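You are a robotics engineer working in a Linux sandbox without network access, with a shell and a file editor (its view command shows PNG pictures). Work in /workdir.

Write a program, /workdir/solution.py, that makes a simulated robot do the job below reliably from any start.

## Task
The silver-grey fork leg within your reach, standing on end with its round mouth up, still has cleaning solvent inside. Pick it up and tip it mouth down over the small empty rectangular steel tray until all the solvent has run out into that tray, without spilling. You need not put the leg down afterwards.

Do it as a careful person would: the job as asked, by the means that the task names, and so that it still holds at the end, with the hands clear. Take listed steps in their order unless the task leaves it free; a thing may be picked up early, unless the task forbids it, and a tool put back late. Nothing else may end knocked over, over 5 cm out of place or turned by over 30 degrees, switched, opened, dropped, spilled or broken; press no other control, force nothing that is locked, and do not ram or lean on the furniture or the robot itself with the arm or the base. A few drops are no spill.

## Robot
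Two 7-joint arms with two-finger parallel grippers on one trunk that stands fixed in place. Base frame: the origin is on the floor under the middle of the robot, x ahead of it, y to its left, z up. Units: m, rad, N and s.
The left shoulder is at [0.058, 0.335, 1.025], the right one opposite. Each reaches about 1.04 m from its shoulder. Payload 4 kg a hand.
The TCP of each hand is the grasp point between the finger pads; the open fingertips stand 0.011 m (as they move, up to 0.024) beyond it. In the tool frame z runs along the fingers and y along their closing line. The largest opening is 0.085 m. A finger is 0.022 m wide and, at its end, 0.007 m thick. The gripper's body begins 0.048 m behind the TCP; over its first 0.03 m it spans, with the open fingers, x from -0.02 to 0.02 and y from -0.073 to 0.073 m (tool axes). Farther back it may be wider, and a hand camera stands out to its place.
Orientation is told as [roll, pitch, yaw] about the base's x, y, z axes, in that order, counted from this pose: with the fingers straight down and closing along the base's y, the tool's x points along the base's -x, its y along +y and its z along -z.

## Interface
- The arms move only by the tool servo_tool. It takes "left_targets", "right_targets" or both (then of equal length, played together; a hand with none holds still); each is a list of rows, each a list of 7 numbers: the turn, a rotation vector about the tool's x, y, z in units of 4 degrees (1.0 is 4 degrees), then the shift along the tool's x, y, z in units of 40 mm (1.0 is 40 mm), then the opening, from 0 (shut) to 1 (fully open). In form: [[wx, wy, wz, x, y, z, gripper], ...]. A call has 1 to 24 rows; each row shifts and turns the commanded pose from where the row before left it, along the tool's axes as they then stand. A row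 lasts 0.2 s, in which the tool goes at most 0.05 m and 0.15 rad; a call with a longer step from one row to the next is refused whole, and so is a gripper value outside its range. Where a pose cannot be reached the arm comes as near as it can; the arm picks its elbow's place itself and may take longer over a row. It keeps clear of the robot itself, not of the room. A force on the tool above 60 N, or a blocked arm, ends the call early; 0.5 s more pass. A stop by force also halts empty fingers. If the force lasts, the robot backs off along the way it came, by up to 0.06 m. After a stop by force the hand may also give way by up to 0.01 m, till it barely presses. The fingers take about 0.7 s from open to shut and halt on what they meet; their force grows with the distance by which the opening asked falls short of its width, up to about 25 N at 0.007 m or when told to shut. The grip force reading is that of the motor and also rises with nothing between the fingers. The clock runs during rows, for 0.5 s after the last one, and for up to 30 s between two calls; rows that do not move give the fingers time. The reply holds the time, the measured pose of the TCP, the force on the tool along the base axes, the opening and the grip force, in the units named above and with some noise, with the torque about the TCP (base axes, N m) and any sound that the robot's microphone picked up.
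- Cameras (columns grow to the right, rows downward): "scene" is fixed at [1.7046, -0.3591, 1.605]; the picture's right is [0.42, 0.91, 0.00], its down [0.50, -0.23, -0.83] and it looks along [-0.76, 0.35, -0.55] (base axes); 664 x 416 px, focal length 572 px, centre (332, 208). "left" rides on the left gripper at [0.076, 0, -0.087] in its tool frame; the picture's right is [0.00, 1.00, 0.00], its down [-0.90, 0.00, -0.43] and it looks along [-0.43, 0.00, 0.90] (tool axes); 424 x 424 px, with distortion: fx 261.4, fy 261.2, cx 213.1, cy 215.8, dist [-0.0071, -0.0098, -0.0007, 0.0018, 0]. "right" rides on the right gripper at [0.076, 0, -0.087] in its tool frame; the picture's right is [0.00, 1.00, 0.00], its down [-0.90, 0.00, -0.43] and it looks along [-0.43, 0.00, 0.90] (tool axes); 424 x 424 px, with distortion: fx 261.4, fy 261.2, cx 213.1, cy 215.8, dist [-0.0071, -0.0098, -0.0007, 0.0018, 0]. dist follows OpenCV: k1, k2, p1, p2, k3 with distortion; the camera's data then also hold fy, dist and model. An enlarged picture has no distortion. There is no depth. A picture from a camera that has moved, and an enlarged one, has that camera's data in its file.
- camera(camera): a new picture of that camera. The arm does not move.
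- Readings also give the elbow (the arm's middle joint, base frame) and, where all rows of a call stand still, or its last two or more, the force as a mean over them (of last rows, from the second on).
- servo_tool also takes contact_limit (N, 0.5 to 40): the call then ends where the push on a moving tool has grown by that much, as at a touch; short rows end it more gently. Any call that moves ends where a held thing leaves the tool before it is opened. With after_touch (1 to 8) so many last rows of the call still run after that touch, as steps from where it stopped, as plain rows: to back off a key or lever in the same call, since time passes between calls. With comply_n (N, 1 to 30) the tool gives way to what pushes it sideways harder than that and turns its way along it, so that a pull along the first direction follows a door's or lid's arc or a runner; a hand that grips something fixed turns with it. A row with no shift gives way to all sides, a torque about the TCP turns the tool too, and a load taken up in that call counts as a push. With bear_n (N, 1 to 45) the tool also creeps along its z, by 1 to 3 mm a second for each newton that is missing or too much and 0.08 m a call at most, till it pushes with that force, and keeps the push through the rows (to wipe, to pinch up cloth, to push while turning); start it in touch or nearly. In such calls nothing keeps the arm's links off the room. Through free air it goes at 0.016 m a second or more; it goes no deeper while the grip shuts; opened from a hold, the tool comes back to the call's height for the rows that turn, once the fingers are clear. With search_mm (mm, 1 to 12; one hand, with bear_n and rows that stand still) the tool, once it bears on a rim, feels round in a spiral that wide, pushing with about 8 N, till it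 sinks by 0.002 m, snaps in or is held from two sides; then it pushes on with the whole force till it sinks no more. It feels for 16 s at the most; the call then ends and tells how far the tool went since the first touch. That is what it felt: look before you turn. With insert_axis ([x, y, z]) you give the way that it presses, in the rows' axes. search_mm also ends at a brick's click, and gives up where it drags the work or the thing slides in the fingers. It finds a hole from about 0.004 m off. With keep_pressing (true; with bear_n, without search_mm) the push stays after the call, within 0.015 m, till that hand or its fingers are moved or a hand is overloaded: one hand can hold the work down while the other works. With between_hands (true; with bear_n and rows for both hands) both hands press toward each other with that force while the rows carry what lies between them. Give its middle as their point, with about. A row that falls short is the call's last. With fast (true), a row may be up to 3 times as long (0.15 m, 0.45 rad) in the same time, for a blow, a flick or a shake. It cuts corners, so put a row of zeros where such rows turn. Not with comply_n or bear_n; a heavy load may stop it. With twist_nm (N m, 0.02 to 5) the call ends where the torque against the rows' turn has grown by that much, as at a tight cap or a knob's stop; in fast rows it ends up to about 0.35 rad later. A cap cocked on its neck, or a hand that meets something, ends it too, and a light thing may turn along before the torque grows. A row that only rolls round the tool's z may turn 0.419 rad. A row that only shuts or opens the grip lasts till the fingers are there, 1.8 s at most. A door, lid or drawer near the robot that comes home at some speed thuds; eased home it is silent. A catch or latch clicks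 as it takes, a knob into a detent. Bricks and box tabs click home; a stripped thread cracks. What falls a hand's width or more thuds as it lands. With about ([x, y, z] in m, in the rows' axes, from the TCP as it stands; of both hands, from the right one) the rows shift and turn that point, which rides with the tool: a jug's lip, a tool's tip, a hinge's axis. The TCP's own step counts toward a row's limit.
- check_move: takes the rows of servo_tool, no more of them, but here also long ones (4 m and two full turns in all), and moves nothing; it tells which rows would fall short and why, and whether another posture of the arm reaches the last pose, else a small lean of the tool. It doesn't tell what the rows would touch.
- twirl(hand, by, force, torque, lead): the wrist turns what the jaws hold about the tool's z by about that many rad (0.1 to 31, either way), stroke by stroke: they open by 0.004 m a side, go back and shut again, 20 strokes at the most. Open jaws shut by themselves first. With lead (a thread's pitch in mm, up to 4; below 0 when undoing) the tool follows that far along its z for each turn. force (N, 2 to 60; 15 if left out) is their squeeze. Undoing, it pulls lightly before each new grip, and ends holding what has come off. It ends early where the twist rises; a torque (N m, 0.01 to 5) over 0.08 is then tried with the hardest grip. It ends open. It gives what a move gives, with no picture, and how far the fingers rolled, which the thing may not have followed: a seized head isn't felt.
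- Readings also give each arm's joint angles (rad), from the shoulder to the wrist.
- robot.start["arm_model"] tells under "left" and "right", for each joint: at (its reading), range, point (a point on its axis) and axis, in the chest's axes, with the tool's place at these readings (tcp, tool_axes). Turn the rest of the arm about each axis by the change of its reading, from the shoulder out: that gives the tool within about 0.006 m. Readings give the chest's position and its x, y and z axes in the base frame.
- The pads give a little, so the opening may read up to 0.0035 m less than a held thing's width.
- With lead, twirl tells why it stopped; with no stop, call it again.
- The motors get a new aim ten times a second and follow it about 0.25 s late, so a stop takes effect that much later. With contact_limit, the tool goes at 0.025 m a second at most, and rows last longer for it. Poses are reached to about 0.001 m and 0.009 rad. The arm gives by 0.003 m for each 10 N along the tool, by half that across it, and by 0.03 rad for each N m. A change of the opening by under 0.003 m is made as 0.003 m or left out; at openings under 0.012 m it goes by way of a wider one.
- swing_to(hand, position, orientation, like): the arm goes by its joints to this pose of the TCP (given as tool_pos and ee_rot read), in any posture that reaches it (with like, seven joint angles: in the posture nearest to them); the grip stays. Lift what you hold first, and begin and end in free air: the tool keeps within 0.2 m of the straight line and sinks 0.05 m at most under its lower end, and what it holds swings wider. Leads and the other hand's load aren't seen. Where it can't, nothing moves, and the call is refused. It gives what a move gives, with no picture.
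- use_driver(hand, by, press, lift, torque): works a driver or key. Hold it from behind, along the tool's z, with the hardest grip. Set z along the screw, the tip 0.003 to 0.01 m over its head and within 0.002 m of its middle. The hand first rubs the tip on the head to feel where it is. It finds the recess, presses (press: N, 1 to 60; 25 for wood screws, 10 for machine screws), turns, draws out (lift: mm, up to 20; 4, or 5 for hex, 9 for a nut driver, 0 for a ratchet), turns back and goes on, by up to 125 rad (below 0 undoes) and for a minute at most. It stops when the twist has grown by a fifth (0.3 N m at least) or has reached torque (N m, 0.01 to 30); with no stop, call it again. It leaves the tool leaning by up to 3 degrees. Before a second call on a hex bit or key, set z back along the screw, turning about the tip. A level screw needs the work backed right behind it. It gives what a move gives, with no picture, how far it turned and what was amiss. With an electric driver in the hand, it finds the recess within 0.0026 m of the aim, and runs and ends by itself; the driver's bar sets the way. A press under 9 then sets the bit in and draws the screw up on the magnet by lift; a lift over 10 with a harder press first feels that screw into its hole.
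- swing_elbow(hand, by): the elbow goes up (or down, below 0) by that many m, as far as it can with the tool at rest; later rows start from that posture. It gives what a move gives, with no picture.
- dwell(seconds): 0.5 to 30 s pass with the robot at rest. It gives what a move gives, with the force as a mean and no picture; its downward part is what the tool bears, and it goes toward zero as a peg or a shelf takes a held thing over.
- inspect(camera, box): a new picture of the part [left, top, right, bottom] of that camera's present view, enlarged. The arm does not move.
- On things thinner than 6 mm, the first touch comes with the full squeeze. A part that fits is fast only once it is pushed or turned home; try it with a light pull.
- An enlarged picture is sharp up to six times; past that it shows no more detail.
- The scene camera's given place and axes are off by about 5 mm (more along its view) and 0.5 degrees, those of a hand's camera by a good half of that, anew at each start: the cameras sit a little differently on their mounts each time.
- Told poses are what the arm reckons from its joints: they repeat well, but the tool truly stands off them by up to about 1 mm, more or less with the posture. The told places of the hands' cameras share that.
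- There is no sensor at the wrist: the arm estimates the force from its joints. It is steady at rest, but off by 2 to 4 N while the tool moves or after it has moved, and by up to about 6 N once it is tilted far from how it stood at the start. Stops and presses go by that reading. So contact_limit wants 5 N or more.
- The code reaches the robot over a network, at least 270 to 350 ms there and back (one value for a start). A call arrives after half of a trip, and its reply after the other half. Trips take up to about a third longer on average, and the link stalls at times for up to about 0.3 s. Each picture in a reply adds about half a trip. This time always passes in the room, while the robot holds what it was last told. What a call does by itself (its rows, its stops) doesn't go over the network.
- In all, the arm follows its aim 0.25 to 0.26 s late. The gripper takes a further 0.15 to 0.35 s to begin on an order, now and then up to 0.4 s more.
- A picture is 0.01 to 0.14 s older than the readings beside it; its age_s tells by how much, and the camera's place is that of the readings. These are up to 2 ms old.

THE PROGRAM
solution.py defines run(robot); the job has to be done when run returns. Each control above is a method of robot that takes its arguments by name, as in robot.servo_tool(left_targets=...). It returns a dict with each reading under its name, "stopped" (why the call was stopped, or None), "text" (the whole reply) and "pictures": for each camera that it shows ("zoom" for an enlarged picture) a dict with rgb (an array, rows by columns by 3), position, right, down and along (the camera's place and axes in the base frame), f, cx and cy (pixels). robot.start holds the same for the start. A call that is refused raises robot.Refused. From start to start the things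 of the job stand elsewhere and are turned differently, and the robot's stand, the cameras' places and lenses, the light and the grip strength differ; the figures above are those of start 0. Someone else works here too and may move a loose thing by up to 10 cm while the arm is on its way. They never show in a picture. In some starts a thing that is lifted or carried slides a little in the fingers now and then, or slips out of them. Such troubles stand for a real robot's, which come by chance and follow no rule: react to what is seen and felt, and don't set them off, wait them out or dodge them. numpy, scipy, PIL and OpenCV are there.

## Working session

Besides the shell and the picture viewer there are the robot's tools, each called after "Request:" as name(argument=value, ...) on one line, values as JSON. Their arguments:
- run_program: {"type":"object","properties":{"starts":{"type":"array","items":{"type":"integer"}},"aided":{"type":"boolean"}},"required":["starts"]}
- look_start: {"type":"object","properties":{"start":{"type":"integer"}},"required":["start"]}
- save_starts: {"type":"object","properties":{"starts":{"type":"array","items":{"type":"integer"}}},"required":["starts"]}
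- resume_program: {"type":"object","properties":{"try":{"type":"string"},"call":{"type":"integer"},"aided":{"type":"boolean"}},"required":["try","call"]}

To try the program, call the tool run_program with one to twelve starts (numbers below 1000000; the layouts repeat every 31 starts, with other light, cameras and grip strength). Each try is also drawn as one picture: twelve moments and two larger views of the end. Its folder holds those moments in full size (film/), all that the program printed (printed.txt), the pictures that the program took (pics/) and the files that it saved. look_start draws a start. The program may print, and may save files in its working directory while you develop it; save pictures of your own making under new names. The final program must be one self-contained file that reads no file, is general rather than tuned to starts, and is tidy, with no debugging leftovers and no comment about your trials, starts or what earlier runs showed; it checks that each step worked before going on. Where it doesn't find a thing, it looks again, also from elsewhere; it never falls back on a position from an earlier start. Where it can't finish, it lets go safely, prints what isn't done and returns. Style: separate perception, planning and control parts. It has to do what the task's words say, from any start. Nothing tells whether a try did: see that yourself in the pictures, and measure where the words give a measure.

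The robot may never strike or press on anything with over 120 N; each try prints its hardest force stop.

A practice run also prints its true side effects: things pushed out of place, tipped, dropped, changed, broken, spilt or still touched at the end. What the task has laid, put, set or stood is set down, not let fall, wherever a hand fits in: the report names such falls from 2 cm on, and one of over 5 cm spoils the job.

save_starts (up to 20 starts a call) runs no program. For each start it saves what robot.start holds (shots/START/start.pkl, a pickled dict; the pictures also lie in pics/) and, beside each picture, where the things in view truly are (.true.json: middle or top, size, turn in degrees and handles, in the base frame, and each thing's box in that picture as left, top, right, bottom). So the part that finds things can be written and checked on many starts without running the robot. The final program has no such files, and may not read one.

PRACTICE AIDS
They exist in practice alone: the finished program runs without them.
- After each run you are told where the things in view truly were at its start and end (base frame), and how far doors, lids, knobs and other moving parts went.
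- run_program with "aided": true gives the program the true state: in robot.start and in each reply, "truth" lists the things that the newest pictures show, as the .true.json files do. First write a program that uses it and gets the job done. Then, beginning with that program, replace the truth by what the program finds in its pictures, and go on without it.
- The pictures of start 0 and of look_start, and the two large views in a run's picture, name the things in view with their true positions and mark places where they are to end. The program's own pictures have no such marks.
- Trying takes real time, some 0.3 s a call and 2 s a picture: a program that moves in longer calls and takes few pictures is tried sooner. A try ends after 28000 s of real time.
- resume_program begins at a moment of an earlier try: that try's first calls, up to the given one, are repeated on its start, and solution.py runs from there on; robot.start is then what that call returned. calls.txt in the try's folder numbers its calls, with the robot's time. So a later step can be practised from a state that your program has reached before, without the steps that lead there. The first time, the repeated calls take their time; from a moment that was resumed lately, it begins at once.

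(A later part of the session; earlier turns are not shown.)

Request:
run_program(starts=[1,2,3,4,5,6,7,8], aided=true)

```text
start 1: the program ran to its end; ended at 83 s after 61 calls; force stops 0; side effects: none; picture: runs/005_start1/film.png
truly, at the start (base frame, m): fork leg middle [0.768, 0.254, 0.912], turned -7.0 degrees; small steel tray middle [0.751, -0.203, 0.766], turned 97.0 degrees
truly, at the end (base frame, m): fork leg middle [0.829, -0.05, 0.934], turned -41.0 degrees; small steel tray middle [0.751, -0.203, 0.766], turned 97.0 degrees; wrench battery middle [0.992, -0.16, 0.784], turned -133.0 degrees; wrench battery release key middle [0.963, -0.206, 0.783], turned to -0.0 degrees (shut 0.0, open 12.0); wrench trigger middle [1.055, -0.252, 0.783], slid to -0.0 (shut 0.0, open 0.007); wrench direction switch middle [1.083, -0.247, 0.783], slid to 0.0 (shut 0.0, open 0.003); impact wrench middle [1.063, -0.25, 0.783], turned -133.0 degrees; wrench anvil middle [1.034, -0.364, 0.781], turned to 0.0 degrees (shut 0.0, open 360.0)
truly, parts that move: wrench battery release key turns from 0 (shut) to 12 (open) degrees: -0 at the start, -0 to -0 on the way, -0 at the end; wrench trigger slides from 0 (shut) to 7 (open) mm: -0 at the start, -0 to -0 on the way, -0 at the end; wrench anvil turns from 0 (shut) to 360 (open) degrees: 0 at the start, 0 to 0 on the way, 0 at the end; wrench direction switch slides from 0 (shut) to 3 (open) mm: 0 at the start, 0 to 0 on the way, 0 at the end
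rk', [0.83, -0.05, 0.933], -41.0, 117), ('smal', [0.751, -0.203, 0.766], 97.0, 0)]
      inhand [-0.0411  0.0016 -0.0044] tooltilt 117.8 az -29.8
      ['left hand out of reach, approached as far as the arm can: row 1 (row 1: joint 1, 7 at its end (1 is at the shoulder); short by 0.006 m and 0.035 rad)']
      err [ 0.0007  0.0048 -0.0026] [ 0.0049  0.0084 -0.0386]
tilt 150 t 77.0 stop None p [0.815, -0.084, 0.9154] F [1.3, 1.0, -0.2] M [-0.4, 1.06, -0.61] o 0.0363 21.9 q [3.06, -1.545, 2.012, 1.445, 0.29, -0.902, 3.072]
      [('fork', [0.829, -0.05, 0.934], -41.0, 118), ('smal', [0.751, -0.203, 0.766], 97.0, 0)]
      inhand [-0.0409  0.001  -0.0047] tooltilt 118.5 az -29.7
      ['left hand out of reach, approached as far as the arm can: row 1 (row 1: joint 1, 7 at its end (1 is at the shoulder); short by 0.01 m and 0.087 rad)']
      err [ 0.0231  0.0459 -0.03  ] [ 0.0066  0.0052 -0.5502]
cam tilt150 t 77.0 stop None p [0.815, -0.084, 0.9154] F [1.3, 1.0, -0.2] M [-0.4, 1.06, -0.61] o 0.0363 21.9 q [3.06, -1.545, 2.012, 1.445, 0.29, -0.902, 3.072]
      [('fork', [0.829, -0.05, 0.934], -41.0, 118), ('smal', [0.751, -0.203, 0.766], 97.0, 0)]
      inhand [-0.0409  0.001  -0.0047] tooltilt 118.5 az -29.7
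dwell t 81.2 stop None p [0.8151, -0.0839, 0.9156] F [1.3, 1.0, -0.3] M [-0.38, 1.05, -0.61] o 0.0363 21.2 q [3.06, -1.545, 2.012, 1.445, 0.29, -0.902, 3.072]
      [('fork', [0.829, -0.05, 0.934], -41.0, 118), ('smal', [0.751, -0.203, 0.766], 97.0, 0)]
      inhand [-0.0407  0.0011 -0.0047] tooltilt 118.5 az -29.7
cam end t 81.2 stop None p [0.8151, -0.0839, 0.9156] F [1.3, 1.0, -0.3] M [-0.38, 1.05, -0.61] o 0.0363 21.2 q [3.06, -1.545, 2.012, 1.445, 0.29, -0.902, 3.072]
      [('fork', [0.829, -0.05, 0.934], -41.0, 118), ('smal', [0.751, -0.203, 0.766], 97.0, 0)]
      inhand [-0.0407  0.0011 -0.0047] tooltilt 118.5 az -29.7
cam end t 81.2 stop None p [0.8151, -0.0839, 0.9156] F [1.3, 1.0, -0.3] M [-0.38, 1.05, -0.61] o 0.0363 21.2 q [3.06, -1.545, 2.012, 1.445, 0.29, -0.902, 3.072]
      [('fork', [0.829, -0.05, 0.934], -41.0, 118), ('smal', [0.751, -0.203, 0.766], 97.0, 0)]
      inhand [-0.0407  0.0011 -0.0047] tooltilt 118.5 az -29.7
cam end t 81.2 stop None p [0.8151, -0.0839, 0.9156] F [1.3, 1.0, -0.3] M [-0.38, 1.05, -0.61] o 0.0363 21.2 q [3.06, -1.545, 2.012, 1.445, 0.29, -0.902, 3.072]
      [('fork', [0.829, -0.05, 0.934], -41.0, 118), ('smal', [0.751, -0.203, 0.766], 97.0, 0)]
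      inhand [-0.0407  0.0011 -0.0047] tooltilt 118.5 az -29.7

start 2: the program ran to its end; ended at 90 s after 61 calls; force stops 0; side effects: none; picture: runs/005_start2/film.png
truly, at the start (base frame, m): fork leg middle [0.968, 0.066, 0.912], turned 120.0 degrees; small steel tray middle [0.828, -0.193, 0.766], turned -179.0 degrees
truly, at the end (base frame, m): fork leg middle [0.861, -0.092, 0.983], turned -167.0 degrees; small steel tray middle [0.828, -0.194, 0.766], turned -179.0 degrees; wrench battery release key middle [1.063, -0.156, 0.783], turned to -0.0 degrees (shut 0.0, open 12.0); wrench battery middle [1.092, -0.11, 0.784], turned -133.0 degrees; wrench trigger middle [1.155, -0.202, 0.783], slid to -0.0 (shut 0.0, open 0.007); wrench direction switch middle [1.183, -0.197, 0.783], slid to 0.0 (shut 0.0, open 0.003); wrench anvil middle [1.134, -0.314, 0.781], turned to 0.0 degrees (shut 0.0, open 360.0); impact wrench middle [1.163, -0.2, 0.783], turned -133.0 degrees; green cloth middle [0.937, -0.456, 0.762], its own corners [[0.846, -0.48, 0.751], [0.924, -0.532, 0.751], [0.991, -0.422, 0.751], [0.833, -0.425, 0.751]], 46% lying open
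truly, parts that move: wrench battery release key turns from 0 (shut) to 12 (open) degrees: -0 at the start, -0 to -0 on the way, -0 at the end; wrench trigger slides from 0 (shut) to 7 (open) mm: -0 at the start, -0 to -0 on the way, -0 at the end; wrench direction switch slides from 0 (shut) to 3 (open) mm: 0 at the start, 0 to 0 on the way, 0 at the end; wrench anvil turns from 0 (shut) to 360 (open) degrees: 0 at the start, 0 to 0 on the way, 0 at the end
-0.0126] tooltilt 120.2 az -25.7
fix t 80.8 stop None p [0.8862, -0.0786, 0.9381] F [2.4, 1.6, -3.6] M [-0.35, 0.32, -0.2] o 0.0361 38.2 q [0.654, 1.274, 0.424, 1.161, -0.099, -0.843, 1.756]
      [('fork', [0.888, -0.039, 0.958], -175.0, 118), ('smal', [0.828, -0.194, 0.766], -179.0, 0)]
      inhand [-0.0417  0.0005 -0.0152] tooltilt 119.9 az -26.1
      ['stops so far: 10']
      err [ 0.0013 -0.002   0.0203] [ 0.0296 -0.0115 -0.0014]
tilt 150 t 84.3 stop None p [0.865, -0.1183, 0.9463] F [1.1, 1.5, -6.1] M [-0.49, -0.09, -0.02] o 0.0361 37.5 q [0.829, 1.285, 0.642, 1.178, -0.213, -0.733, 2.152]
      [('fork', [0.861, -0.092, 0.983], -167.0, 146), ('smal', [0.828, -0.194, 0.766], -179.0, 0)]
      inhand [-0.0428  0.0005 -0.0151] tooltilt 149.7 az -25.6
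      ['stops so far: 10']
      err [0.0005 0.0003 0.0009] [-0.004  -0.0001 -0.0052]
cam tilt150 t 84.3 stop None p [0.865, -0.1183, 0.9463] F [1.1, 1.5, -6.1] M [-0.49, -0.09, -0.02] o 0.0361 37.5 q [0.829, 1.285, 0.642, 1.178, -0.213, -0.733, 2.152]
      [('fork', [0.861, -0.092, 0.983], -167.0, 146), ('smal', [0.828, -0.194, 0.766], -179.0, 0)]
      inhand [-0.0428  0.0005 -0.0151] tooltilt 149.7 az -25.6
dwell t 88.7 stop None p [0.865, -0.1183, 0.9464] F [0.8, 1.4, -6.3] M [-0.48, -0.08, 0.0] o 0.0361 37.3 q [0.829, 1.285, 0.642, 1.178, -0.213, -0.733, 2.152]
      [('fork', [0.861, -0.092, 0.983], -167.0, 146), ('smal', [0.828, -0.194, 0.766], -179.0, 0)]
      inhand [-0.0427  0.0005 -0.0151] tooltilt 149.7 az -25.6
      ['stops so far: 10']
cam end t 88.7 stop None p [0.865, -0.1183, 0.9464] F [0.8, 1.4, -6.3] M [-0.48, -0.08, 0.0] o 0.0361 37.3 q [0.829, 1.285, 0.642, 1.178, -0.213, -0.733, 2.152]
      [('fork', [0.861, -0.092, 0.983], -167.0, 146), ('smal', [0.828, -0.194, 0.766], -179.0, 0)]
      inhand [-0.0427  0.0005 -0.0151] tooltilt 149.7 az -25.6
cam end t 88.7 stop None p [0.865, -0.1183, 0.9464] F [0.8, 1.4, -6.3] M [-0.48, -0.08, 0.0] o 0.0361 37.3 q [0.829, 1.285, 0.642, 1.178, -0.213, -0.733, 2.152]
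      [('fork', [0.861, -0.092, 0.983], -167.0, 146), ('smal', [0.828, -0.194, 0.766], -179.0, 0)]
      inhand [-0.0427  0.0005 -0.0151] tooltilt 149.7 az -25.6
cam end t 88.7 stop None p [0.865, -0.1183, 0.9464] F [0.8, 1.4, -6.3] M [-0.48, -0.08, 0.0] o 0.0361 37.3 q [0.829, 1.285, 0.642, 1.178, -0.213, -0.733, 2.152]
      [('fork', [0.861, -0.092, 0.983], -167.0, 146), ('smal', [0.828, -0.194, 0.766], -179.0, 0)]
      inhand [-0.0427  0.0005 -0.0151] tooltilt 149.7 az -25.6

start 3: the program ran to its end; ended at 79 s after 61 calls; force stops 0; side effects: none; picture: runs/005_start3/film.png
truly, at the start (base frame, m): fork leg middle [0.703, 0.11, 0.912], turned 135.0 degrees; small steel tray middle [0.769, -0.194, 0.766], turned -161.0 degrees
truly, at the end (base frame, m): fork leg middle [0.847, -0.036, 0.939], turned 152.0 degrees; small steel tray middle [0.769, -0.194, 0.766], turned -161.0 degrees; wrench battery release key middle [0.963, -0.156, 0.783], turned to -0.0 degrees (shut 0.0, open 12.0); wrench battery middle [0.992, -0.11, 0.784], turned -133.0 degrees; wrench trigger middle [1.055, -0.202, 0.783], slid to -0.0 (shut 0.0, open 0.007); wrench direction switch middle [1.083, -0.197, 0.783], slid to 0.0 (shut 0.0, open 0.003); impact wrench middle [1.063, -0.2, 0.783], turned -133.0 degrees; wrench anvil middle [1.034, -0.314, 0.781], turned to 0.0 degrees (shut 0.0, open 360.0); green cloth middle [0.837, -0.456, 0.762], its own corners [[0.746, -0.48, 0.751], [0.824, -0.532, 0.751], [0.891, -0.422, 0.751], [0.733, -0.425, 0.751]], 46% lying open
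truly, parts that move: wrench battery release key turns from 0 (shut) to 12 (open) degrees: -0 at the start, -0 to -0 on the way, -0 at the end; wrench trigger slides from 0 (shut) to 7 (open) mm: -0 at the start, -0 to -0 on the way, -0 at the end; wrench direction switch slides from 0 (shut) to 3 (open) mm: 0 at the start, 0 to 0 on the way, 0 at the end; wrench anvil turns from 0 (shut) to 360 (open) degrees: 0 at the start, 0 to 0 on the way, 0 at the end
, 117), ('smal', [0.769, -0.194, 0.766], -161.0, 0)]
      inhand [-0.0477  0.0003 -0.0037] tooltilt 117.7 az -28.3
      ['left hand out of reach, approached as far as the arm can: row 1 (row 1: joint 1, 7 at its end (1 is at the shoulder); short by 0.005 m and 0.035 rad)']
      err [ 0.0009  0.0038 -0.0027] [ 0.0022  0.0036 -0.0406]
tilt 150 t 73.0 stop None p [0.8303, -0.0746, 0.9171] F [0.4, -0.4, -9.7] M [-0.69, -0.22, -0.22] o 0.036 43.1 q [3.063, -1.538, 2.023, 1.407, 0.279, -0.89, 3.06]
      [('fork', [0.847, -0.036, 0.939], 152.0, 118), ('smal', [0.769, -0.194, 0.766], -161.0, 0)]
      inhand [-0.0473  0.0008 -0.0036] tooltilt 118.6 az -28.4
      ['left hand out of reach, approached as far as the arm can: row 1 (row 1: joint 1, 7 at its end (1 is at the shoulder); short by 0.009 m and 0.07 rad)']
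      err [ 0.0219  0.0455 -0.0283] [ 0.0051  0.0024 -0.5482]
cam tilt150 t 73.0 stop None p [0.8303, -0.0746, 0.9171] F [0.4, -0.4, -9.7] M [-0.69, -0.22, -0.22] o 0.036 43.1 q [3.063, -1.538, 2.023, 1.407, 0.279, -0.89, 3.06]
      [('fork', [0.847, -0.036, 0.939], 152.0, 118), ('smal', [0.769, -0.194, 0.766], -161.0, 0)]
      inhand [-0.0473  0.0008 -0.0036] tooltilt 118.6 az -28.4
dwell t 77.2 stop None p [0.8303, -0.0746, 0.9166] F [0.5, -0.4, -9.7] M [-0.68, -0.24, -0.23] o 0.036 42.6 q [3.063, -1.539, 2.023, 1.407, 0.279, -0.89, 3.06]
      [('fork', [0.847, -0.036, 0.939], 152.0, 118), ('smal', [0.769, -0.194, 0.766], -161.0, 0)]
      inhand [-0.0475  0.0004 -0.0036] tooltilt 118.6 az -28.4
cam end t 77.2 stop None p [0.8303, -0.0746, 0.9166] F [0.5, -0.4, -9.7] M [-0.68, -0.24, -0.23] o 0.036 42.6 q [3.063, -1.539, 2.023, 1.407, 0.279, -0.89, 3.06]
      [('fork', [0.847, -0.036, 0.939], 152.0, 118), ('smal', [0.769, -0.194, 0.766], -161.0, 0)]
      inhand [-0.0475  0.0004 -0.0036] tooltilt 118.6 az -28.4
cam end t 77.2 stop None p [0.8303, -0.0746, 0.9166] F [0.5, -0.4, -9.7] M [-0.68, -0.24, -0.23] o 0.036 42.6 q [3.063, -1.539, 2.023, 1.407, 0.279, -0.89, 3.06]
      [('fork', [0.847, -0.036, 0.939], 152.0, 118), ('smal', [0.769, -0.194, 0.766], -161.0, 0)]
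      inhand [-0.0475  0.0004 -0.0036] tooltilt 118.6 az -28.4
cam end t 77.2 stop None p [0.8303, -0.0746, 0.9166] F [0.5, -0.4, -9.7] M [-0.68, -0.24, -0.23] o 0.036 42.6 q [3.063, -1.539, 2.023, 1.407, 0.279, -0.89, 3.06]
      [('fork', [0.847, -0.036, 0.939], 152.0, 118), ('smal', [0.769, -0.194, 0.766], -161.0, 0)]
      inhand [-0.0475  0.0004 -0.0036] tooltilt 118.6 az -28.4

start 4: the program ran to its end; ended at 75 s after 61 calls; force stops 0; side effects: none; picture: runs/005_start4/film.png
truly, at the start (base frame, m): fork leg middle [0.726, 0.232, 0.912], turned -173.0 degrees; small steel tray middle [0.812, -0.185, 0.766], turned 159.0 degrees
truly, at the end (base frame, m): fork leg middle [0.885, -0.033, 0.929], turned 131.0 degrees; small steel tray middle [0.812, -0.185, 0.766], turned 159.0 degrees; wrench battery release key middle [1.013, -0.156, 0.783], turned to -0.0 degrees (shut 0.0, open 12.0); wrench battery middle [1.042, -0.11, 0.784], turned -133.0 degrees; wrench trigger middle [1.105, -0.202, 0.783], slid to -0.0 (shut 0.0, open 0.007); wrench direction switch middle [1.133, -0.197, 0.783], slid to 0.0 (shut 0.0, open 0.003); impact wrench middle [1.113, -0.2, 0.783], turned -133.0 degrees; wrench anvil middle [1.084, -0.314, 0.781], turned to 0.0 degrees (shut 0.0, open 360.0); green cloth middle [0.887, -0.456, 0.762], its own corners [[0.796, -0.48, 0.751], [0.874, -0.532, 0.751], [0.941, -0.422, 0.751], [0.783, -0.425, 0.751]], 46% lying open
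truly, parts that move: wrench battery release key turns from 0 (shut) to 12 (open) degrees: -0 at the start, -0 to -0 on the way, -0 at the end; wrench trigger slides from 0 (shut) to 7 (open) mm: -0 at the start, -0 to -0 on the way, -0 at the end; wrench anvil turns from 0 (shut) to 360 (open) degrees: 0 at the start, 0 to 0 on the way, 0 at the end; wrench direction switch slides from 0 (shut) to 3 (open) mm: 0 at the start, 0 to 0 on the way, 0 at the end
6], 132.0, 115), ('smal', [0.812, -0.185, 0.766], 159.0, 0)]
      inhand [-0.035   0.0005  0.0013] tooltilt 115.5 az -26.0
      ['left hand out of reach, approached as far as the arm can: row 1 (row 1: joint 1, 7 at its end (1 is at the shoulder); short by 0.01 m and 0.087 rad)']
      err [ 0.0016  0.0078 -0.0064] [-0.0044  0.0029 -0.0786]
tilt 150 t 69.8 stop None p [0.8696, -0.0604, 0.9133] F [-4.1, -1.2, -0.9] M [0.31, 0.6, 0.4] o 0.0364 30.8 q [3.056, -1.597, 1.944, 1.276, 0.302, -0.787, 3.074]
      [('fork', [0.885, -0.033, 0.929], 131.0, 116), ('smal', [0.812, -0.185, 0.766], 159.0, 0)]
      inhand [-0.0351 -0.0001  0.0015] tooltilt 116.4 az -26.6
      ['left hand out of reach, approached as far as the arm can: row 1 (row 1: joint 1, 7 at its end (1 is at the shoulder); short by 0.014 m and 0.122 rad)']
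      err [ 0.0209  0.0493 -0.0321] [ 0.0066  0.0094 -0.5862]
cam tilt150 t 69.8 stop None p [0.8696, -0.0604, 0.9133] F [-4.1, -1.2, -0.9] M [0.31, 0.6, 0.4] o 0.0364 30.8 q [3.056, -1.597, 1.944, 1.276, 0.302, -0.787, 3.074]
      [('fork', [0.885, -0.033, 0.929], 131.0, 116), ('smal', [0.812, -0.185, 0.766], 159.0, 0)]
      inhand [-0.0351 -0.0001  0.0015] tooltilt 116.4 az -26.6
dwell t 74.0 stop None p [0.8697, -0.0604, 0.9131] F [-4.2, -1.2, -0.9] M [0.31, 0.6, 0.39] o 0.0364 31.1 q [3.056, -1.597, 1.944, 1.276, 0.302, -0.787, 3.074]
      [('fork', [0.885, -0.033, 0.929], 131.0, 116), ('smal', [0.812, -0.185, 0.766], 159.0, 0)]
      inhand [-0.0352 -0.0004  0.0014] tooltilt 116.3 az -26.6
cam end t 74.0 stop None p [0.8697, -0.0604, 0.9131] F [-4.2, -1.2, -0.9] M [0.31, 0.6, 0.39] o 0.0364 31.1 q [3.056, -1.597, 1.944, 1.276, 0.302, -0.787, 3.074]
      [('fork', [0.885, -0.033, 0.929], 131.0, 116), ('smal', [0.812, -0.185, 0.766], 159.0, 0)]
      inhand [-0.0352 -0.0004  0.0014] tooltilt 116.3 az -26.6
cam end t 74.0 stop None p [0.8697, -0.0604, 0.9131] F [-4.2, -1.2, -0.9] M [0.31, 0.6, 0.39] o 0.0364 31.1 q [3.056, -1.597, 1.944, 1.276, 0.302, -0.787, 3.074]
      [('fork', [0.885, -0.033, 0.929], 131.0, 116), ('smal', [0.812, -0.185, 0.766], 159.0, 0)]
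      inhand [-0.0352 -0.0004  0.0014] tooltilt 116.3 az -26.6
cam end t 74.0 stop None p [0.8697, -0.0604, 0.9131] F [-4.2, -1.2, -0.9] M [0.31, 0.6, 0.39] o 0.0364 31.1 q [3.056, -1.597, 1.944, 1.276, 0.302, -0.787, 3.074]
      [('fork', [0.885, -0.033, 0.929], 131.0, 116), ('smal', [0.812, -0.185, 0.766], 159.0, 0)]
      inhand [-0.0352 -0.0004  0.0014] tooltilt 116.3 az -26.6

start 5: the program crashed; ended at 52 s after 36 calls; force stops 0; side effects: none; picture: runs/005_start5/film.png
truly, at the start (base frame, m): fork leg middle [0.825, 0.408, 0.912], turned 55.0 degrees; small steel tray middle [0.791, -0.031, 0.766], turned 81.0 degrees
truly, at the end (base frame, m): fork leg middle [0.849, 0.132, 0.949], turned 46.0 degrees; small steel tray middle [0.791, -0.031, 0.766], turned 81.0 degrees; wrench battery middle [1.042, -0.06, 0.784], turned -133.0 degrees; wrench battery release key middle [1.013, -0.106, 0.783], turned to -0.0 degrees (shut 0.0, open 12.0); wrench trigger middle [1.105, -0.152, 0.783], slid to -0.0 (shut 0.0, open 0.007); wrench direction switch middle [1.133, -0.147, 0.783], slid to 0.0 (shut 0.0, open 0.003); impact wrench middle [1.113, -0.15, 0.783], turned -133.0 degrees
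truly, parts that move: wrench battery release key turns from 0 (shut) to 12 (open) degrees: -0 at the start, -0 to -0 on the way, -0 at the end; wrench trigger slides from 0 (shut) to 7 (open) mm: -0 at the start, -0 to -0 on the way, -0 at the end; wrench direction switch slides from 0 (shut) to 3 (open) mm: 0 at the start, 0 to 0 on the way, 0 at the end
-0.0257  0.0022 -0.4262]
cam tilt55 t 49.4 stop None p [0.8398, 0.118, 0.9862] F [-0.3, -0.1, -7.3] M [0.01, -0.02, -0.11] o 0.0363 31.9 q [0.628, 1.065, 0.674, 1.684, -3.063, 1.096, 3.063]
      [('fork', [0.849, 0.133, 0.957], 48.0, 30), ('smal', [0.791, -0.031, 0.766], 81.0, 0)]
      inhand [-0.0338  0.      0.0042] tooltilt 30.6 az -19.1
cam tilt55 t 49.4 stop None p [0.8398, 0.118, 0.9862] F [-0.3, -0.1, -7.3] M [0.01, -0.02, -0.11] o 0.0363 31.9 q [0.628, 1.065, 0.674, 1.684, -3.063, 1.096, 3.063]
      [('fork', [0.849, 0.133, 0.957], 48.0, 30), ('smal', [0.791, -0.031, 0.766], 81.0, 0)]
      inhand [-0.0338  0.      0.0042] tooltilt 30.6 az -19.1
cam tilt55 t 49.4 stop None p [0.8398, 0.118, 0.9862] F [-0.3, -0.1, -7.3] M [0.01, -0.02, -0.11] o 0.0363 31.9 q [0.628, 1.065, 0.674, 1.684, -3.063, 1.096, 3.063]
      [('fork', [0.849, 0.134, 0.957], 48.0, 30), ('smal', [0.791, -0.031, 0.766], 81.0, 0)]
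      inhand [-0.0343 -0.0008  0.0039] tooltilt 30.6 az -19.1
fix t 52.0 stop None p [0.8389, 0.1147, 0.977] F [0.1, 0.8, -8.8] M [-0.42, -0.36, -0.14] o 0.0363 31.9 q [0.67, 1.112, 0.756, 1.681, -3.061, 1.112, 3.061]
      [('fork', [0.849, 0.132, 0.949], 46.0, 35), ('smal', [0.791, -0.031, 0.766], 81.0, 0)]
      inhand [-0.0342  0.0001  0.0043] tooltilt 35.4 az -19.9
      ['left hand out of reach, approached as far as the arm can: row 2 (row 2: joint 5, 7 at its end (1 is at the shoulder); short by 0.014 m and 0.087 rad)']
      err [0.0077 0.0216 0.0429] [-0.0419  0.0076 -0.3421]
Traceback (most recent call last):
  File "solution.py", line 78, in run
    try: job(robot,b)
         ~~~^^^^^^^^^
  File "solution.py", line 117, in job
    b.path('left',[pour(x) for x in np.linspace(a,a1,int(np.ceil((a1-a)/st))+1)[1:]],'tilt %d'%a1); a=a1
    ~~~~~~^^^^^^^^^^^^^^^^^^^^^^^^^^^^^^^^^^^^^^^^^^^^^^^^^^^^^^^^^^^^^^^^^^^^^^^^^^^^^^^^^^^^^^^^
  File "solution.py", line 61, in path
    r=s.note(s.r.servo_tool(**{h+'_targets':rows},**kw),tag)
             ~~~~~~~~~~~~~~^^^^^^^^^^^^^^^^^^^^^^^^^^^^
Refused: row 1 steps farther than a row can; nothing moved

start 6: the program crashed; ended at 50 s after 36 calls; force stops 0; side effects: none; picture: runs/005_start6/film.png
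truly, at the start (base frame, m): fork leg middle [0.761, 0.106, 0.912], turned -156.0 degrees; small steel tray middle [0.827, -0.132, 0.766], turned -3.0 degrees
truly, at the end (base frame, m): fork leg middle [0.892, 0.03, 0.948], turned -146.0 degrees; small steel tray middle [0.827, -0.132, 0.766], turned -3.0 degrees; wrench battery middle [1.042, -0.109, 0.784], turned -133.0 degrees; wrench battery release key middle [1.013, -0.156, 0.783], turned to -0.0 degrees (shut 0.0, open 12.0); wrench trigger middle [1.105, -0.202, 0.783], slid to -0.0 (shut 0.0, open 0.007); wrench direction switch middle [1.133, -0.197, 0.783], slid to 0.0 (shut 0.0, open 0.003); impact wrench middle [1.113, -0.2, 0.783], turned -133.0 degrees; wrench anvil middle [1.084, -0.314, 0.781], turned to 0.0 degrees (shut 0.0, open 360.0)
truly, parts that move: wrench battery release key turns from 0 (shut) to 12 (open) degrees: -0 at the start, -0 to -0 on the way, -0 at the end; wrench trigger slides from 0 (shut) to 7 (open) mm: -0 at the start, -0 to -0 on the way, -0 at the end; wrench anvil turns from 0 (shut) to 360 (open) degrees: 0 at the start, 0 to 0 on the way, 0 at the end; wrench direction switch slides from 0 (shut) to 3 (open) mm: 0 at the start, 0 to 0 on the way, 0 at the end
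529] [-0.0341  0.0037 -0.4242]
cam tilt55 t 46.1 stop None p [0.8882, 0.0141, 0.987] F [-1.1, 0.2, -3.4] M [0.01, 0.02, 0.52] o 0.0373 23.7 q [0.656, 1.143, 0.63, 1.363, -3.058, 0.867, 3.058]
      [('fork', [0.893, 0.032, 0.957], -144.0, 31), ('smal', [0.827, -0.132, 0.766], -3.0, 0)]
      inhand [-0.0352 -0.0004 -0.0024] tooltilt 30.7 az -24.2
cam tilt55 t 46.1 stop None p [0.8882, 0.0141, 0.987] F [-1.1, 0.2, -3.4] M [0.01, 0.02, 0.52] o 0.0373 23.7 q [0.656, 1.143, 0.63, 1.363, -3.058, 0.867, 3.058]
      [('fork', [0.893, 0.032, 0.956], -144.0, 31), ('smal', [0.827, -0.132, 0.766], -3.0, 0)]
      inhand [-0.036   0.0001 -0.0023] tooltilt 30.7 az -24.2
cam tilt55 t 46.1 stop None p [0.8882, 0.0141, 0.987] F [-1.1, 0.2, -3.4] M [0.01, 0.02, 0.52] o 0.0373 23.7 q [0.656, 1.143, 0.63, 1.363, -3.058, 0.867, 3.058]
      [('fork', [0.893, 0.032, 0.956], -144.0, 31), ('smal', [0.827, -0.132, 0.766], -3.0, 0)]
      inhand [-0.036   0.0001 -0.0023] tooltilt 30.7 az -24.2
fix t 49.5 stop None p [0.8861, 0.009, 0.9766] F [-2.2, 0.2, -4.3] M [-0.1, -0.1, 0.67] o 0.0373 23.6 q [0.698, 1.182, 0.714, 1.363, -3.063, 0.874, 3.06]
      [('fork', [0.892, 0.029, 0.948], -146.0, 35), ('smal', [0.827, -0.132, 0.766], -3.0, 0)]
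      inhand [-0.0353 -0.0002 -0.0021] tooltilt 35.5 az -24.7
      ['left hand out of reach, approached as far as the arm can: row 2 (row 2: joint 5, 7 at its end (1 is at the shoulder); short by 0.014 m and 0.087 rad)']
      err [0.0088 0.0206 0.0425] [-0.0476  0.0035 -0.3402]
Traceback (most recent call last):
  File "solution.py", line 78, in run
    try: job(robot,b)
         ~~~^^^^^^^^^
  File "solution.py", line 117, in job
    b.path('left',[pour(x) for x in np.linspace(a,a1,int(np.ceil((a1-a)/st))+1)[1:]],'tilt %d'%a1); a=a1
    ~~~~~~^^^^^^^^^^^^^^^^^^^^^^^^^^^^^^^^^^^^^^^^^^^^^^^^^^^^^^^^^^^^^^^^^^^^^^^^^^^^^^^^^^^^^^^^
  File "solution.py", line 61, in path
    r=s.note(s.r.servo_tool(**{h+'_targets':rows},**kw),tag)
             ~~~~~~~~~~~~~~^^^^^^^^^^^^^^^^^^^^^^^^^^^^
Refused: row 1 steps farther than a row can; nothing moved

start 7: the program crashed; ended at 53 s after 36 calls; force stops 0; side effects: none; picture: runs/005_start7/film.png
truly, at the start (base frame, m): fork leg middle [0.754, 0.058, 0.912], turned 13.0 degrees; small steel tray middle [0.78, -0.16, 0.766], turned 0.0 degrees
truly, at the end (base frame, m): fork leg middle [0.858, -0.006, 0.948], turned 21.0 degrees; small steel tray middle [0.78, -0.16, 0.766], turned 0.0 degrees; wrench battery middle [0.992, -0.11, 0.784], turned -133.0 degrees; wrench battery release key middle [0.963, -0.156, 0.783], turned to -0.0 degrees (shut 0.0, open 12.0); wrench trigger middle [1.055, -0.202, 0.783], slid to -0.0 (shut 0.0, open 0.007); wrench direction switch middle [1.083, -0.197, 0.783], slid to 0.0 (shut 0.0, open 0.003); impact wrench middle [1.063, -0.2, 0.783], turned -133.0 degrees; wrench anvil middle [1.034, -0.314, 0.781], turned to 0.0 degrees (shut 0.0, open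 360.0)
truly, parts that move: wrench battery release key turns from 0 (shut) to 12 (open) degrees: -0 at the start, -0 to -0 on the way, -0 at the end; wrench trigger slides from 0 (shut) to 7 (open) mm: -0 at the start, -0 to -0 on the way, -0 at the end; wrench anvil turns from 0 (shut) to 360 (open) degrees: 0 at the start, 0 to 0 on the way, 0 at the end; wrench direction switch slides from 0 (shut) to 3 (open) mm: 0 at the start, 0 to 0 on the way, 0 at the end
.0514] [-0.0345  0.0045 -0.4382]
cam tilt55 t 49.4 stop None p [0.8485, -0.0177, 0.9855] F [-2.2, 2.4, -5.1] M [0.22, -0.07, -0.46] o 0.0381 29.7 q [0.723, 1.112, 0.63, 1.468, -3.056, 0.942, 3.056]
      [('fork', [0.859, -0.004, 0.956], 24.0, 30), ('smal', [0.78, -0.16, 0.766], 0.0, 0)]
      inhand [-0.034  -0.0001  0.0036] tooltilt 29.9 az -27.5
cam tilt55 t 49.4 stop None p [0.8485, -0.0177, 0.9855] F [-2.2, 2.4, -5.1] M [0.22, -0.07, -0.46] o 0.0381 29.7 q [0.723, 1.112, 0.63, 1.468, -3.056, 0.942, 3.056]
      [('fork', [0.859, -0.004, 0.956], 24.0, 30), ('smal', [0.78, -0.16, 0.766], 0.0, 0)]
      inhand [-0.034  -0.0001  0.0036] tooltilt 29.9 az -27.5
cam tilt55 t 49.4 stop None p [0.8485, -0.0177, 0.9855] F [-2.2, 2.4, -5.1] M [0.22, -0.07, -0.46] o 0.0381 29.7 q [0.723, 1.112, 0.63, 1.468, -3.056, 0.942, 3.056]
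      [('fork', [0.859, -0.004, 0.956], 24.0, 30), ('smal', [0.78, -0.16, 0.766], 0.0, 0)]
      inhand [-0.034  -0.0001  0.0036] tooltilt 29.9 az -27.5
fix t 52.4 stop None p [0.847, -0.0215, 0.9769] F [-2.4, 2.7, -6.1] M [0.27, -0.3, -0.36] o 0.0381 29.6 q [0.766, 1.15, 0.716, 1.468, -3.058, 0.948, 3.056]
      [('fork', [0.858, -0.006, 0.948], 21.0, 35), ('smal', [0.78, -0.16, 0.766], 0.0, 0)]
      inhand [-0.0344  0.001   0.0033] tooltilt 34.8 az -28.0
      ['left hand out of reach, approached as far as the arm can: row 2 (row 2: joint 5, 7 at its end (1 is at the shoulder); short by 0.014 m and 0.087 rad)']
      err [0.0101 0.0211 0.0428] [-0.0491  0.0045 -0.3522]
Traceback (most recent call last):
  File "solution.py", line 78, in run
    try: job(robot,b)
         ~~~^^^^^^^^^
  File "solution.py", line 117, in job
    b.path('left',[pour(x) for x in np.linspace(a,a1,int(np.ceil((a1-a)/st))+1)[1:]],'tilt %d'%a1); a=a1
    ~~~~~~^^^^^^^^^^^^^^^^^^^^^^^^^^^^^^^^^^^^^^^^^^^^^^^^^^^^^^^^^^^^^^^^^^^^^^^^^^^^^^^^^^^^^^^^
  File "solution.py", line 61, in path
    r=s.note(s.r.servo_tool(**{h+'_targets':rows},**kw),tag)
             ~~~~~~~~~~~~~~^^^^^^^^^^^^^^^^^^^^^^^^^^^^
Refused: row 1 steps farther than a row can; nothing moved

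start 8: the program ran to its end; ended at 81 s after 61 calls; force stops 0; side effects: none; picture: runs/005_start8/film.png
truly, at the start (base frame, m): fork leg middle [0.669, 0.076, 0.912], turned 85.0 degrees; small steel tray middle [0.743, -0.195, 0.766], turned 151.0 degrees
truly, at the end (base frame, m): fork leg middle [0.824, -0.051, 0.939], turned 172.0 degrees; small steel tray middle [0.743, -0.195, 0.766], turned 151.0 degrees; wrench battery middle [0.992, -0.159, 0.784], turned -133.0 degrees; wrench battery release key middle [0.963, -0.206, 0.783], turned to -0.0 degrees (shut 0.0, open 12.0); wrench trigger middle [1.055, -0.252, 0.783], slid to -0.0 (shut 0.0, open 0.007); impact wrench middle [1.063, -0.25, 0.783], turned -133.0 degrees; wrench anvil middle [1.034, -0.364, 0.781], turned to 0.0 degrees (shut 0.0, open 360.0)
truly, parts that move: wrench battery release key turns from 0 (shut) to 12 (open) degrees: -0 at the start, -0 to -0 on the way, -0 at the end; wrench trigger slides from 0 (shut) to 7 (open) mm: -0 at the start, -0 to -0 on the way, -0 at the end; wrench anvil turns from 0 (shut) to 360 (open) degrees: 0 at the start, 0 to 0 on the way, 0 at the end; wrench direction switch slides from 0 (shut) to 3 (open) mm: 0 at the start, 0 to 0 on the way, 0 at the end
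 172.0, 120), ('smal', [0.743, -0.195, 0.766], 151.0, 0)]
      inhand [-0.0395 -0.0005  0.0007] tooltilt 120.1 az -29.5
      ['left hand out of reach, approached as far as the arm can: row 1 (row 1: joint 1, 7 at its end (1 is at the shoulder); short by 0.004 m and 0.017 rad)']
      err [ 0.0002  0.0019 -0.0011] [0.0034 0.0054 0.0024]
tilt 150 t 74.9 stop None p [0.8063, -0.079, 0.9188] F [0.0, 1.4, -6.4] M [0.0, -0.14, -0.4] o 0.0364 33.0 q [3.058, -1.506, 2.056, 1.489, 0.267, -0.939, 3.074]
      [('fork', [0.824, -0.05, 0.939], 172.0, 120), ('smal', [0.743, -0.195, 0.766], 151.0, 0)]
      inhand [-0.0395 -0.0002  0.001 ] tooltilt 120.5 az -29.6
      ['left hand out of reach, approached as far as the arm can: row 1 (row 1: joint 1, 7 at its end (1 is at the shoulder); short by 0.006 m and 0.035 rad)']
      err [ 0.0225  0.0428 -0.0266] [ 0.0047  0.008  -0.5152]
cam tilt150 t 74.9 stop None p [0.8063, -0.079, 0.9188] F [0.0, 1.4, -6.4] M [0.0, -0.14, -0.4] o 0.0364 33.0 q [3.058, -1.506, 2.056, 1.489, 0.267, -0.939, 3.074]
      [('fork', [0.824, -0.051, 0.939], 172.0, 120), ('smal', [0.743, -0.195, 0.766], 151.0, 0)]
      inhand [-0.0388 -0.0006  0.0015] tooltilt 120.5 az -29.6
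dwell t 79.2 stop None p [0.8062, -0.0793, 0.9183] F [-0.3, 1.3, -6.6] M [-0.03, -0.16, -0.38] o 0.0364 33.0 q [3.06, -1.506, 2.056, 1.489, 0.267, -0.939, 3.074]
      [('fork', [0.824, -0.051, 0.939], 172.0, 120), ('smal', [0.743, -0.195, 0.766], 151.0, 0)]
      inhand [-0.0393 -0.0008  0.0014] tooltilt 120.6 az -29.6
cam end t 79.2 stop None p [0.8062, -0.0793, 0.9183] F [-0.3, 1.3, -6.6] M [-0.03, -0.16, -0.38] o 0.0364 33.0 q [3.06, -1.506, 2.056, 1.489, 0.267, -0.939, 3.074]
      [('fork', [0.824, -0.051, 0.939], 172.0, 120), ('smal', [0.743, -0.195, 0.766], 151.0, 0)]
      inhand [-0.0393 -0.0008  0.0014] tooltilt 120.6 az -29.6
cam end t 79.2 stop None p [0.8062, -0.0793, 0.9183] F [-0.3, 1.3, -6.6] M [-0.03, -0.16, -0.38] o 0.0364 33.0 q [3.06, -1.506, 2.056, 1.489, 0.267, -0.939, 3.074]
      [('fork', [0.824, -0.051, 0.939], 172.0, 120), ('smal', [0.743, -0.195, 0.766], 151.0, 0)]
      inhand [-0.0393 -0.0008  0.0014] tooltilt 120.6 az -29.6
cam end t 79.2 stop None p [0.8062, -0.0793, 0.9183] F [-0.3, 1.3, -6.6] M [-0.03, -0.16, -0.38] o 0.0364 33.0 q [3.06, -1.506, 2.056, 1.489, 0.267, -0.939, 3.074]
      [('fork', [0.824, -0.051, 0.939], 172.0, 120), ('smal', [0.743, -0.195, 0.766], 151.0, 0)]
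      inhand [-0.0393 -0.0008  0.0014] tooltilt 120.6 az -29.6
```

```bash
cd /workdir; for i in 1 5; do echo == $i; grep "^\[\|^swing\|^near\|^pre 0.12\|MOVED" runs/005_start$i/printed.txt | sed 's/F \[.*o 0/o 0/' | cut -c1-170; done; echo == 2;  grep -v "^cam" runs/005_start2/printed.txt | grep -A3 "stop [^N]" | sed 's/ q \[.*//' | grep -v "^--\|('fork"| cut -c1-260 | head -24; grep MOVED runs/005*/printed.txt; for i in 1 2 3 4 5 6 7 8; do echo == $i; python3 - <<EOF
import re
L=open('runs/005_start$i/printed.txt').read().split('\n')
o=[];prev=None
for k,l in enumerate(L):
    if 'inhand' in l and not L[k-2].startswith('cam'):
        v=[round(1000*float(x)) for x in re.search(r'\[(.*)\]',l).group(1).split()]
        op=re.search(r' o (\S+) (\S+)',L[k-2]); tilt=re.findall(r'(\d+)\)',L[k-1])[0]
        if prev is None or max(abs(a-b) for a,b in zip(v,prev))>1: o.append(f"{L[k-2].split(' t ')[0]}:{v} o={op.group(1)} F={op.group(2)} tilt={tilt}"); prev=v
print(' | '.join(o))
EOF
done
```

```text
== 1
[-0.8464  0.5503 -0.0863  1.2105 -0.9399  1.5971  1.8118] 1.1836114353790183e-07
swing right t 6.4 stop None p [0.4795, 0.2545, 1.2403] o 0.0851 0.0 q [-0.284, 0.475, -1.056, 0.792, 0.466, 2.053, 2.653]
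[ 0.3126 -0.2241 -0.0438  1.5886  0.3363  0.9394 -0.4383] 1.4426431972505686e-07
swing left t 16.3 stop None p [0.5003, 0.2508, 1.3065] o 0.0851 0.1 q [0.26, -0.225, -0.079, 1.588, 0.314, 0.934, -0.419]
near t 20.3 stop None p [0.6259, 0.3425, 1.159] o 0.0851 0.0 q [1.707, -0.524, 1.667, 1.777, -0.204, 0.49, 0.892]
pre 0.12 t 23.7 stop None p [0.6657, 0.3195, 0.9461] o 0.0851 0.3 q [1.883, -1.751, 1.745, 2.117, 0.401, -0.34, 1.407]
== 5
[-0.8462  0.5504 -0.0863  1.21   -0.94    1.597   1.8111] 1.1839828777165982e-07
swing right t 6.6 stop None p [0.4359, 0.3249, 1.2403] o 0.0853 0.1 q [-0.7, 0.417, -1.342, 0.983, 0.454, 2.016, 2.726]
[ 0.3118 -0.224  -0.0437  1.5884  0.3353  0.9392 -0.4372] 1.4391027112161834e-07
swing left t 16.7 stop None p [0.501, 0.2496, 1.3065] o 0.0853 0.1 q [0.274, -0.222, -0.072, 1.583, 0.319, 0.939, -0.424]
near t 21.9 stop None p [0.6599, 0.4488, 1.1604] o 0.0853 0.0 q [0.138, 0.271, 0.803, 1.719, -1.316, 0.881, 1.552]
pre 0.12 t 26.4 stop None p [0.7069, 0.4392, 0.9463] o 0.0853 0.0 q [-0.171, 1.028, 0.447, 2.039, -2.531, 1.695, 2.766]
== 2
lift t 35.7 stop stopped in row 5 (left hand): the arm was blocked; the commanded pose is now the measured one p [0.9631, 0.0661, 0.9483] F [2.5, 1.3, -3.7] M [-0.22, -0.01, -0.09] o 0.0363 37.1
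      inhand [-0.0352 -0.0002  0.003 ] tooltilt 3.2 az -22.3
      ['stops so far: 1', 'stopped in row 5 (left hand): the arm was blocked; the commanded pose is now the measured one']
fix t 50.2 stop stopped in row 1 (left hand): the arm was blocked; the commanded pose is now the measured one p [0.883, -0.0761, 0.9114] F [1.9, 3.3, -5.1] M [-0.6, 0.24, -0.27] o 0.0363 38.0
      inhand [-0.0487 -0.     -0.011 ] tooltilt 55.3 az -26.0
      ['stops so far: 2', 'stopped in row 1 (left hand): the arm was blocked; the commanded pose is now the measured one']
fix t 54.6 stop stopped in row 1 (left hand): the arm was blocked; the commanded pose is now the measured one p [0.8845, -0.0667, 0.8616] F [1.5, 1.6, -4.2] M [-0.53, 0.38, -0.08] o 0.0363 38.3
      inhand [-0.0484  0.0006 -0.0132] tooltilt 70.0 az -26.0
      ['stops so far: 3', 'stopped in row 1 (left hand): the arm was blocked; the commanded pose is now the measured one']
fix t 60.4 stop stopped in row 1 (left hand): the arm was blocked; the commanded pose is now the measured one p [0.8887, -0.0606, 0.8412] F [-0.2, 0.3, -4.9] M [-0.56, 0.24, 0.14] o 0.0363 37.6
      inhand [-0.0486  0.0002 -0.0125] tooltilt 80.2 az -25.6
      ['stops so far: 4', 'stopped in row 1 (left hand): the arm was blocked; the commanded pose is now the measured one']
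tilt 86 t 63.0 stop stopped in row 6 (left hand): the arm was blocked; the commanded pose is now the measured one p [0.8874, -0.0594, 0.8369] F [-0.1, 1.2, -4.7] M [-0.6, 0.19, 0.08] o 0.0363 38.1
      inhand [-0.0488 -0.0001 -0.0127] tooltilt 86.0 az -25.7
      ['stops so far: 5', 'stopped in row 6 (left hand): the arm was blocked; the commanded pose is now the measured one']
fix t 65.2 stop stopped in row 2 (left hand): the arm was blocked; the commanded pose is now the measured one p [0.8871, -0.0591, 0.8365] F [0.9, 2.3, -4.5] M [-0.55, 0.25, -0.22] o 0.0363 37.8
      inhand [-0.0483  0.0008 -0.0132] tooltilt 86.3 az -25.7
      ['stops so far: 6', 'stopped in row 2 (left hand): the arm was blocked; the commanded pose is now the measured one']
tilt 92 t 67.7 stop stopped in row 6 (left hand): the arm was blocked; the commanded pose is now the measured one p [0.8851, -0.0577, 0.8323] F [2.6, 4.1, -4.7] M [-0.66, 0.33, -0.54] o 0.0363 37.9
      inhand [-0.0491 -0.0002 -0.0129] tooltilt 92.2 az -25.9
      ['stops so far: 7', 'stopped in row 6 (left hand): the arm was blocked; the commanded pose is now the measured one']
fix t 71.3 stop stopped in row 3 (left hand): the arm was blocked; the commanded pose is now the measured one p [0.8857, -0.0578, 0.8395] F [-0.1, 2.7, -5.3] M [-0.64, 0.22, -0.03] o 0.0363 38.1
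      inhand [-0.0489  0.0001 -0.0134] tooltilt 92.4 az -25.8
      ['stops so far: 8', 'stopped in row 3 (left hand): the arm was blocked; the commanded pose is now the measured one']
== 1
close:[-35, 0, 3] o=0.0377 F=21.5 tilt=1 | tilt 70:[-35, 1, -5] o=0.0363 F=21.6 tilt=70 | tilt 80:[-41, 0, -5] o=0.0363 F=21.2 tilt=80 | fix:[-41, 2, -4] o=0.0363 F=21.5 tilt=117
== 2
close:[-35, 0, 2] o=0.0363 F=38.1 tilt=0 | carry:[-50, 2, -12] o=0.0373 F=37.6 tilt=15 | fix:[-48, 0, -13] o=0.0363 F=37.6 tilt=15 | fix:[-49, 0, -11] o=0.0363 F=38.0 tilt=56 | tilt 70:[-49, 1, -13] o=0.0363 F=37.7 tilt=71 | tilt 120:[-44, 0, -14] o=0.0361 F=37.8 tilt=119 | fix:[-42, 0, -15] o=0.0361 F=38.2 tilt=118
== 3
close:[-35, 0, 1] o=0.036 F=42.5 tilt=0 | lift:[-47, 0, -2] o=0.036 F=42.5 tilt=1 | carry:[-47, 0, -6] o=0.036 F=43.0 tilt=2 | tilt 30:[-48, 0, -4] o=0.036 F=42.8 tilt=30
== 4
close:[-34, 0, -2] o=0.0372 F=30.8 tilt=0 | fix:[-35, 0, 1] o=0.0364 F=31.0 tilt=55
== 5
close:[-34, 0, 5] o=0.0367 F=31.6 tilt=1
== 6
close:[-36, -1, -3] o=0.0373 F=23.7 tilt=0
== 7
close:[-35, 0, 4] o=0.0381 F=30.0 tilt=0
== 8
close:[-34, -1, 3] o=0.0372 F=33.0 tilt=0 | tilt 55:[-34, -1, 1] o=0.036 F=32.5 tilt=55 | tilt 70:[-39, -1, 1] o=0.0364 F=32.1 tilt=69
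```

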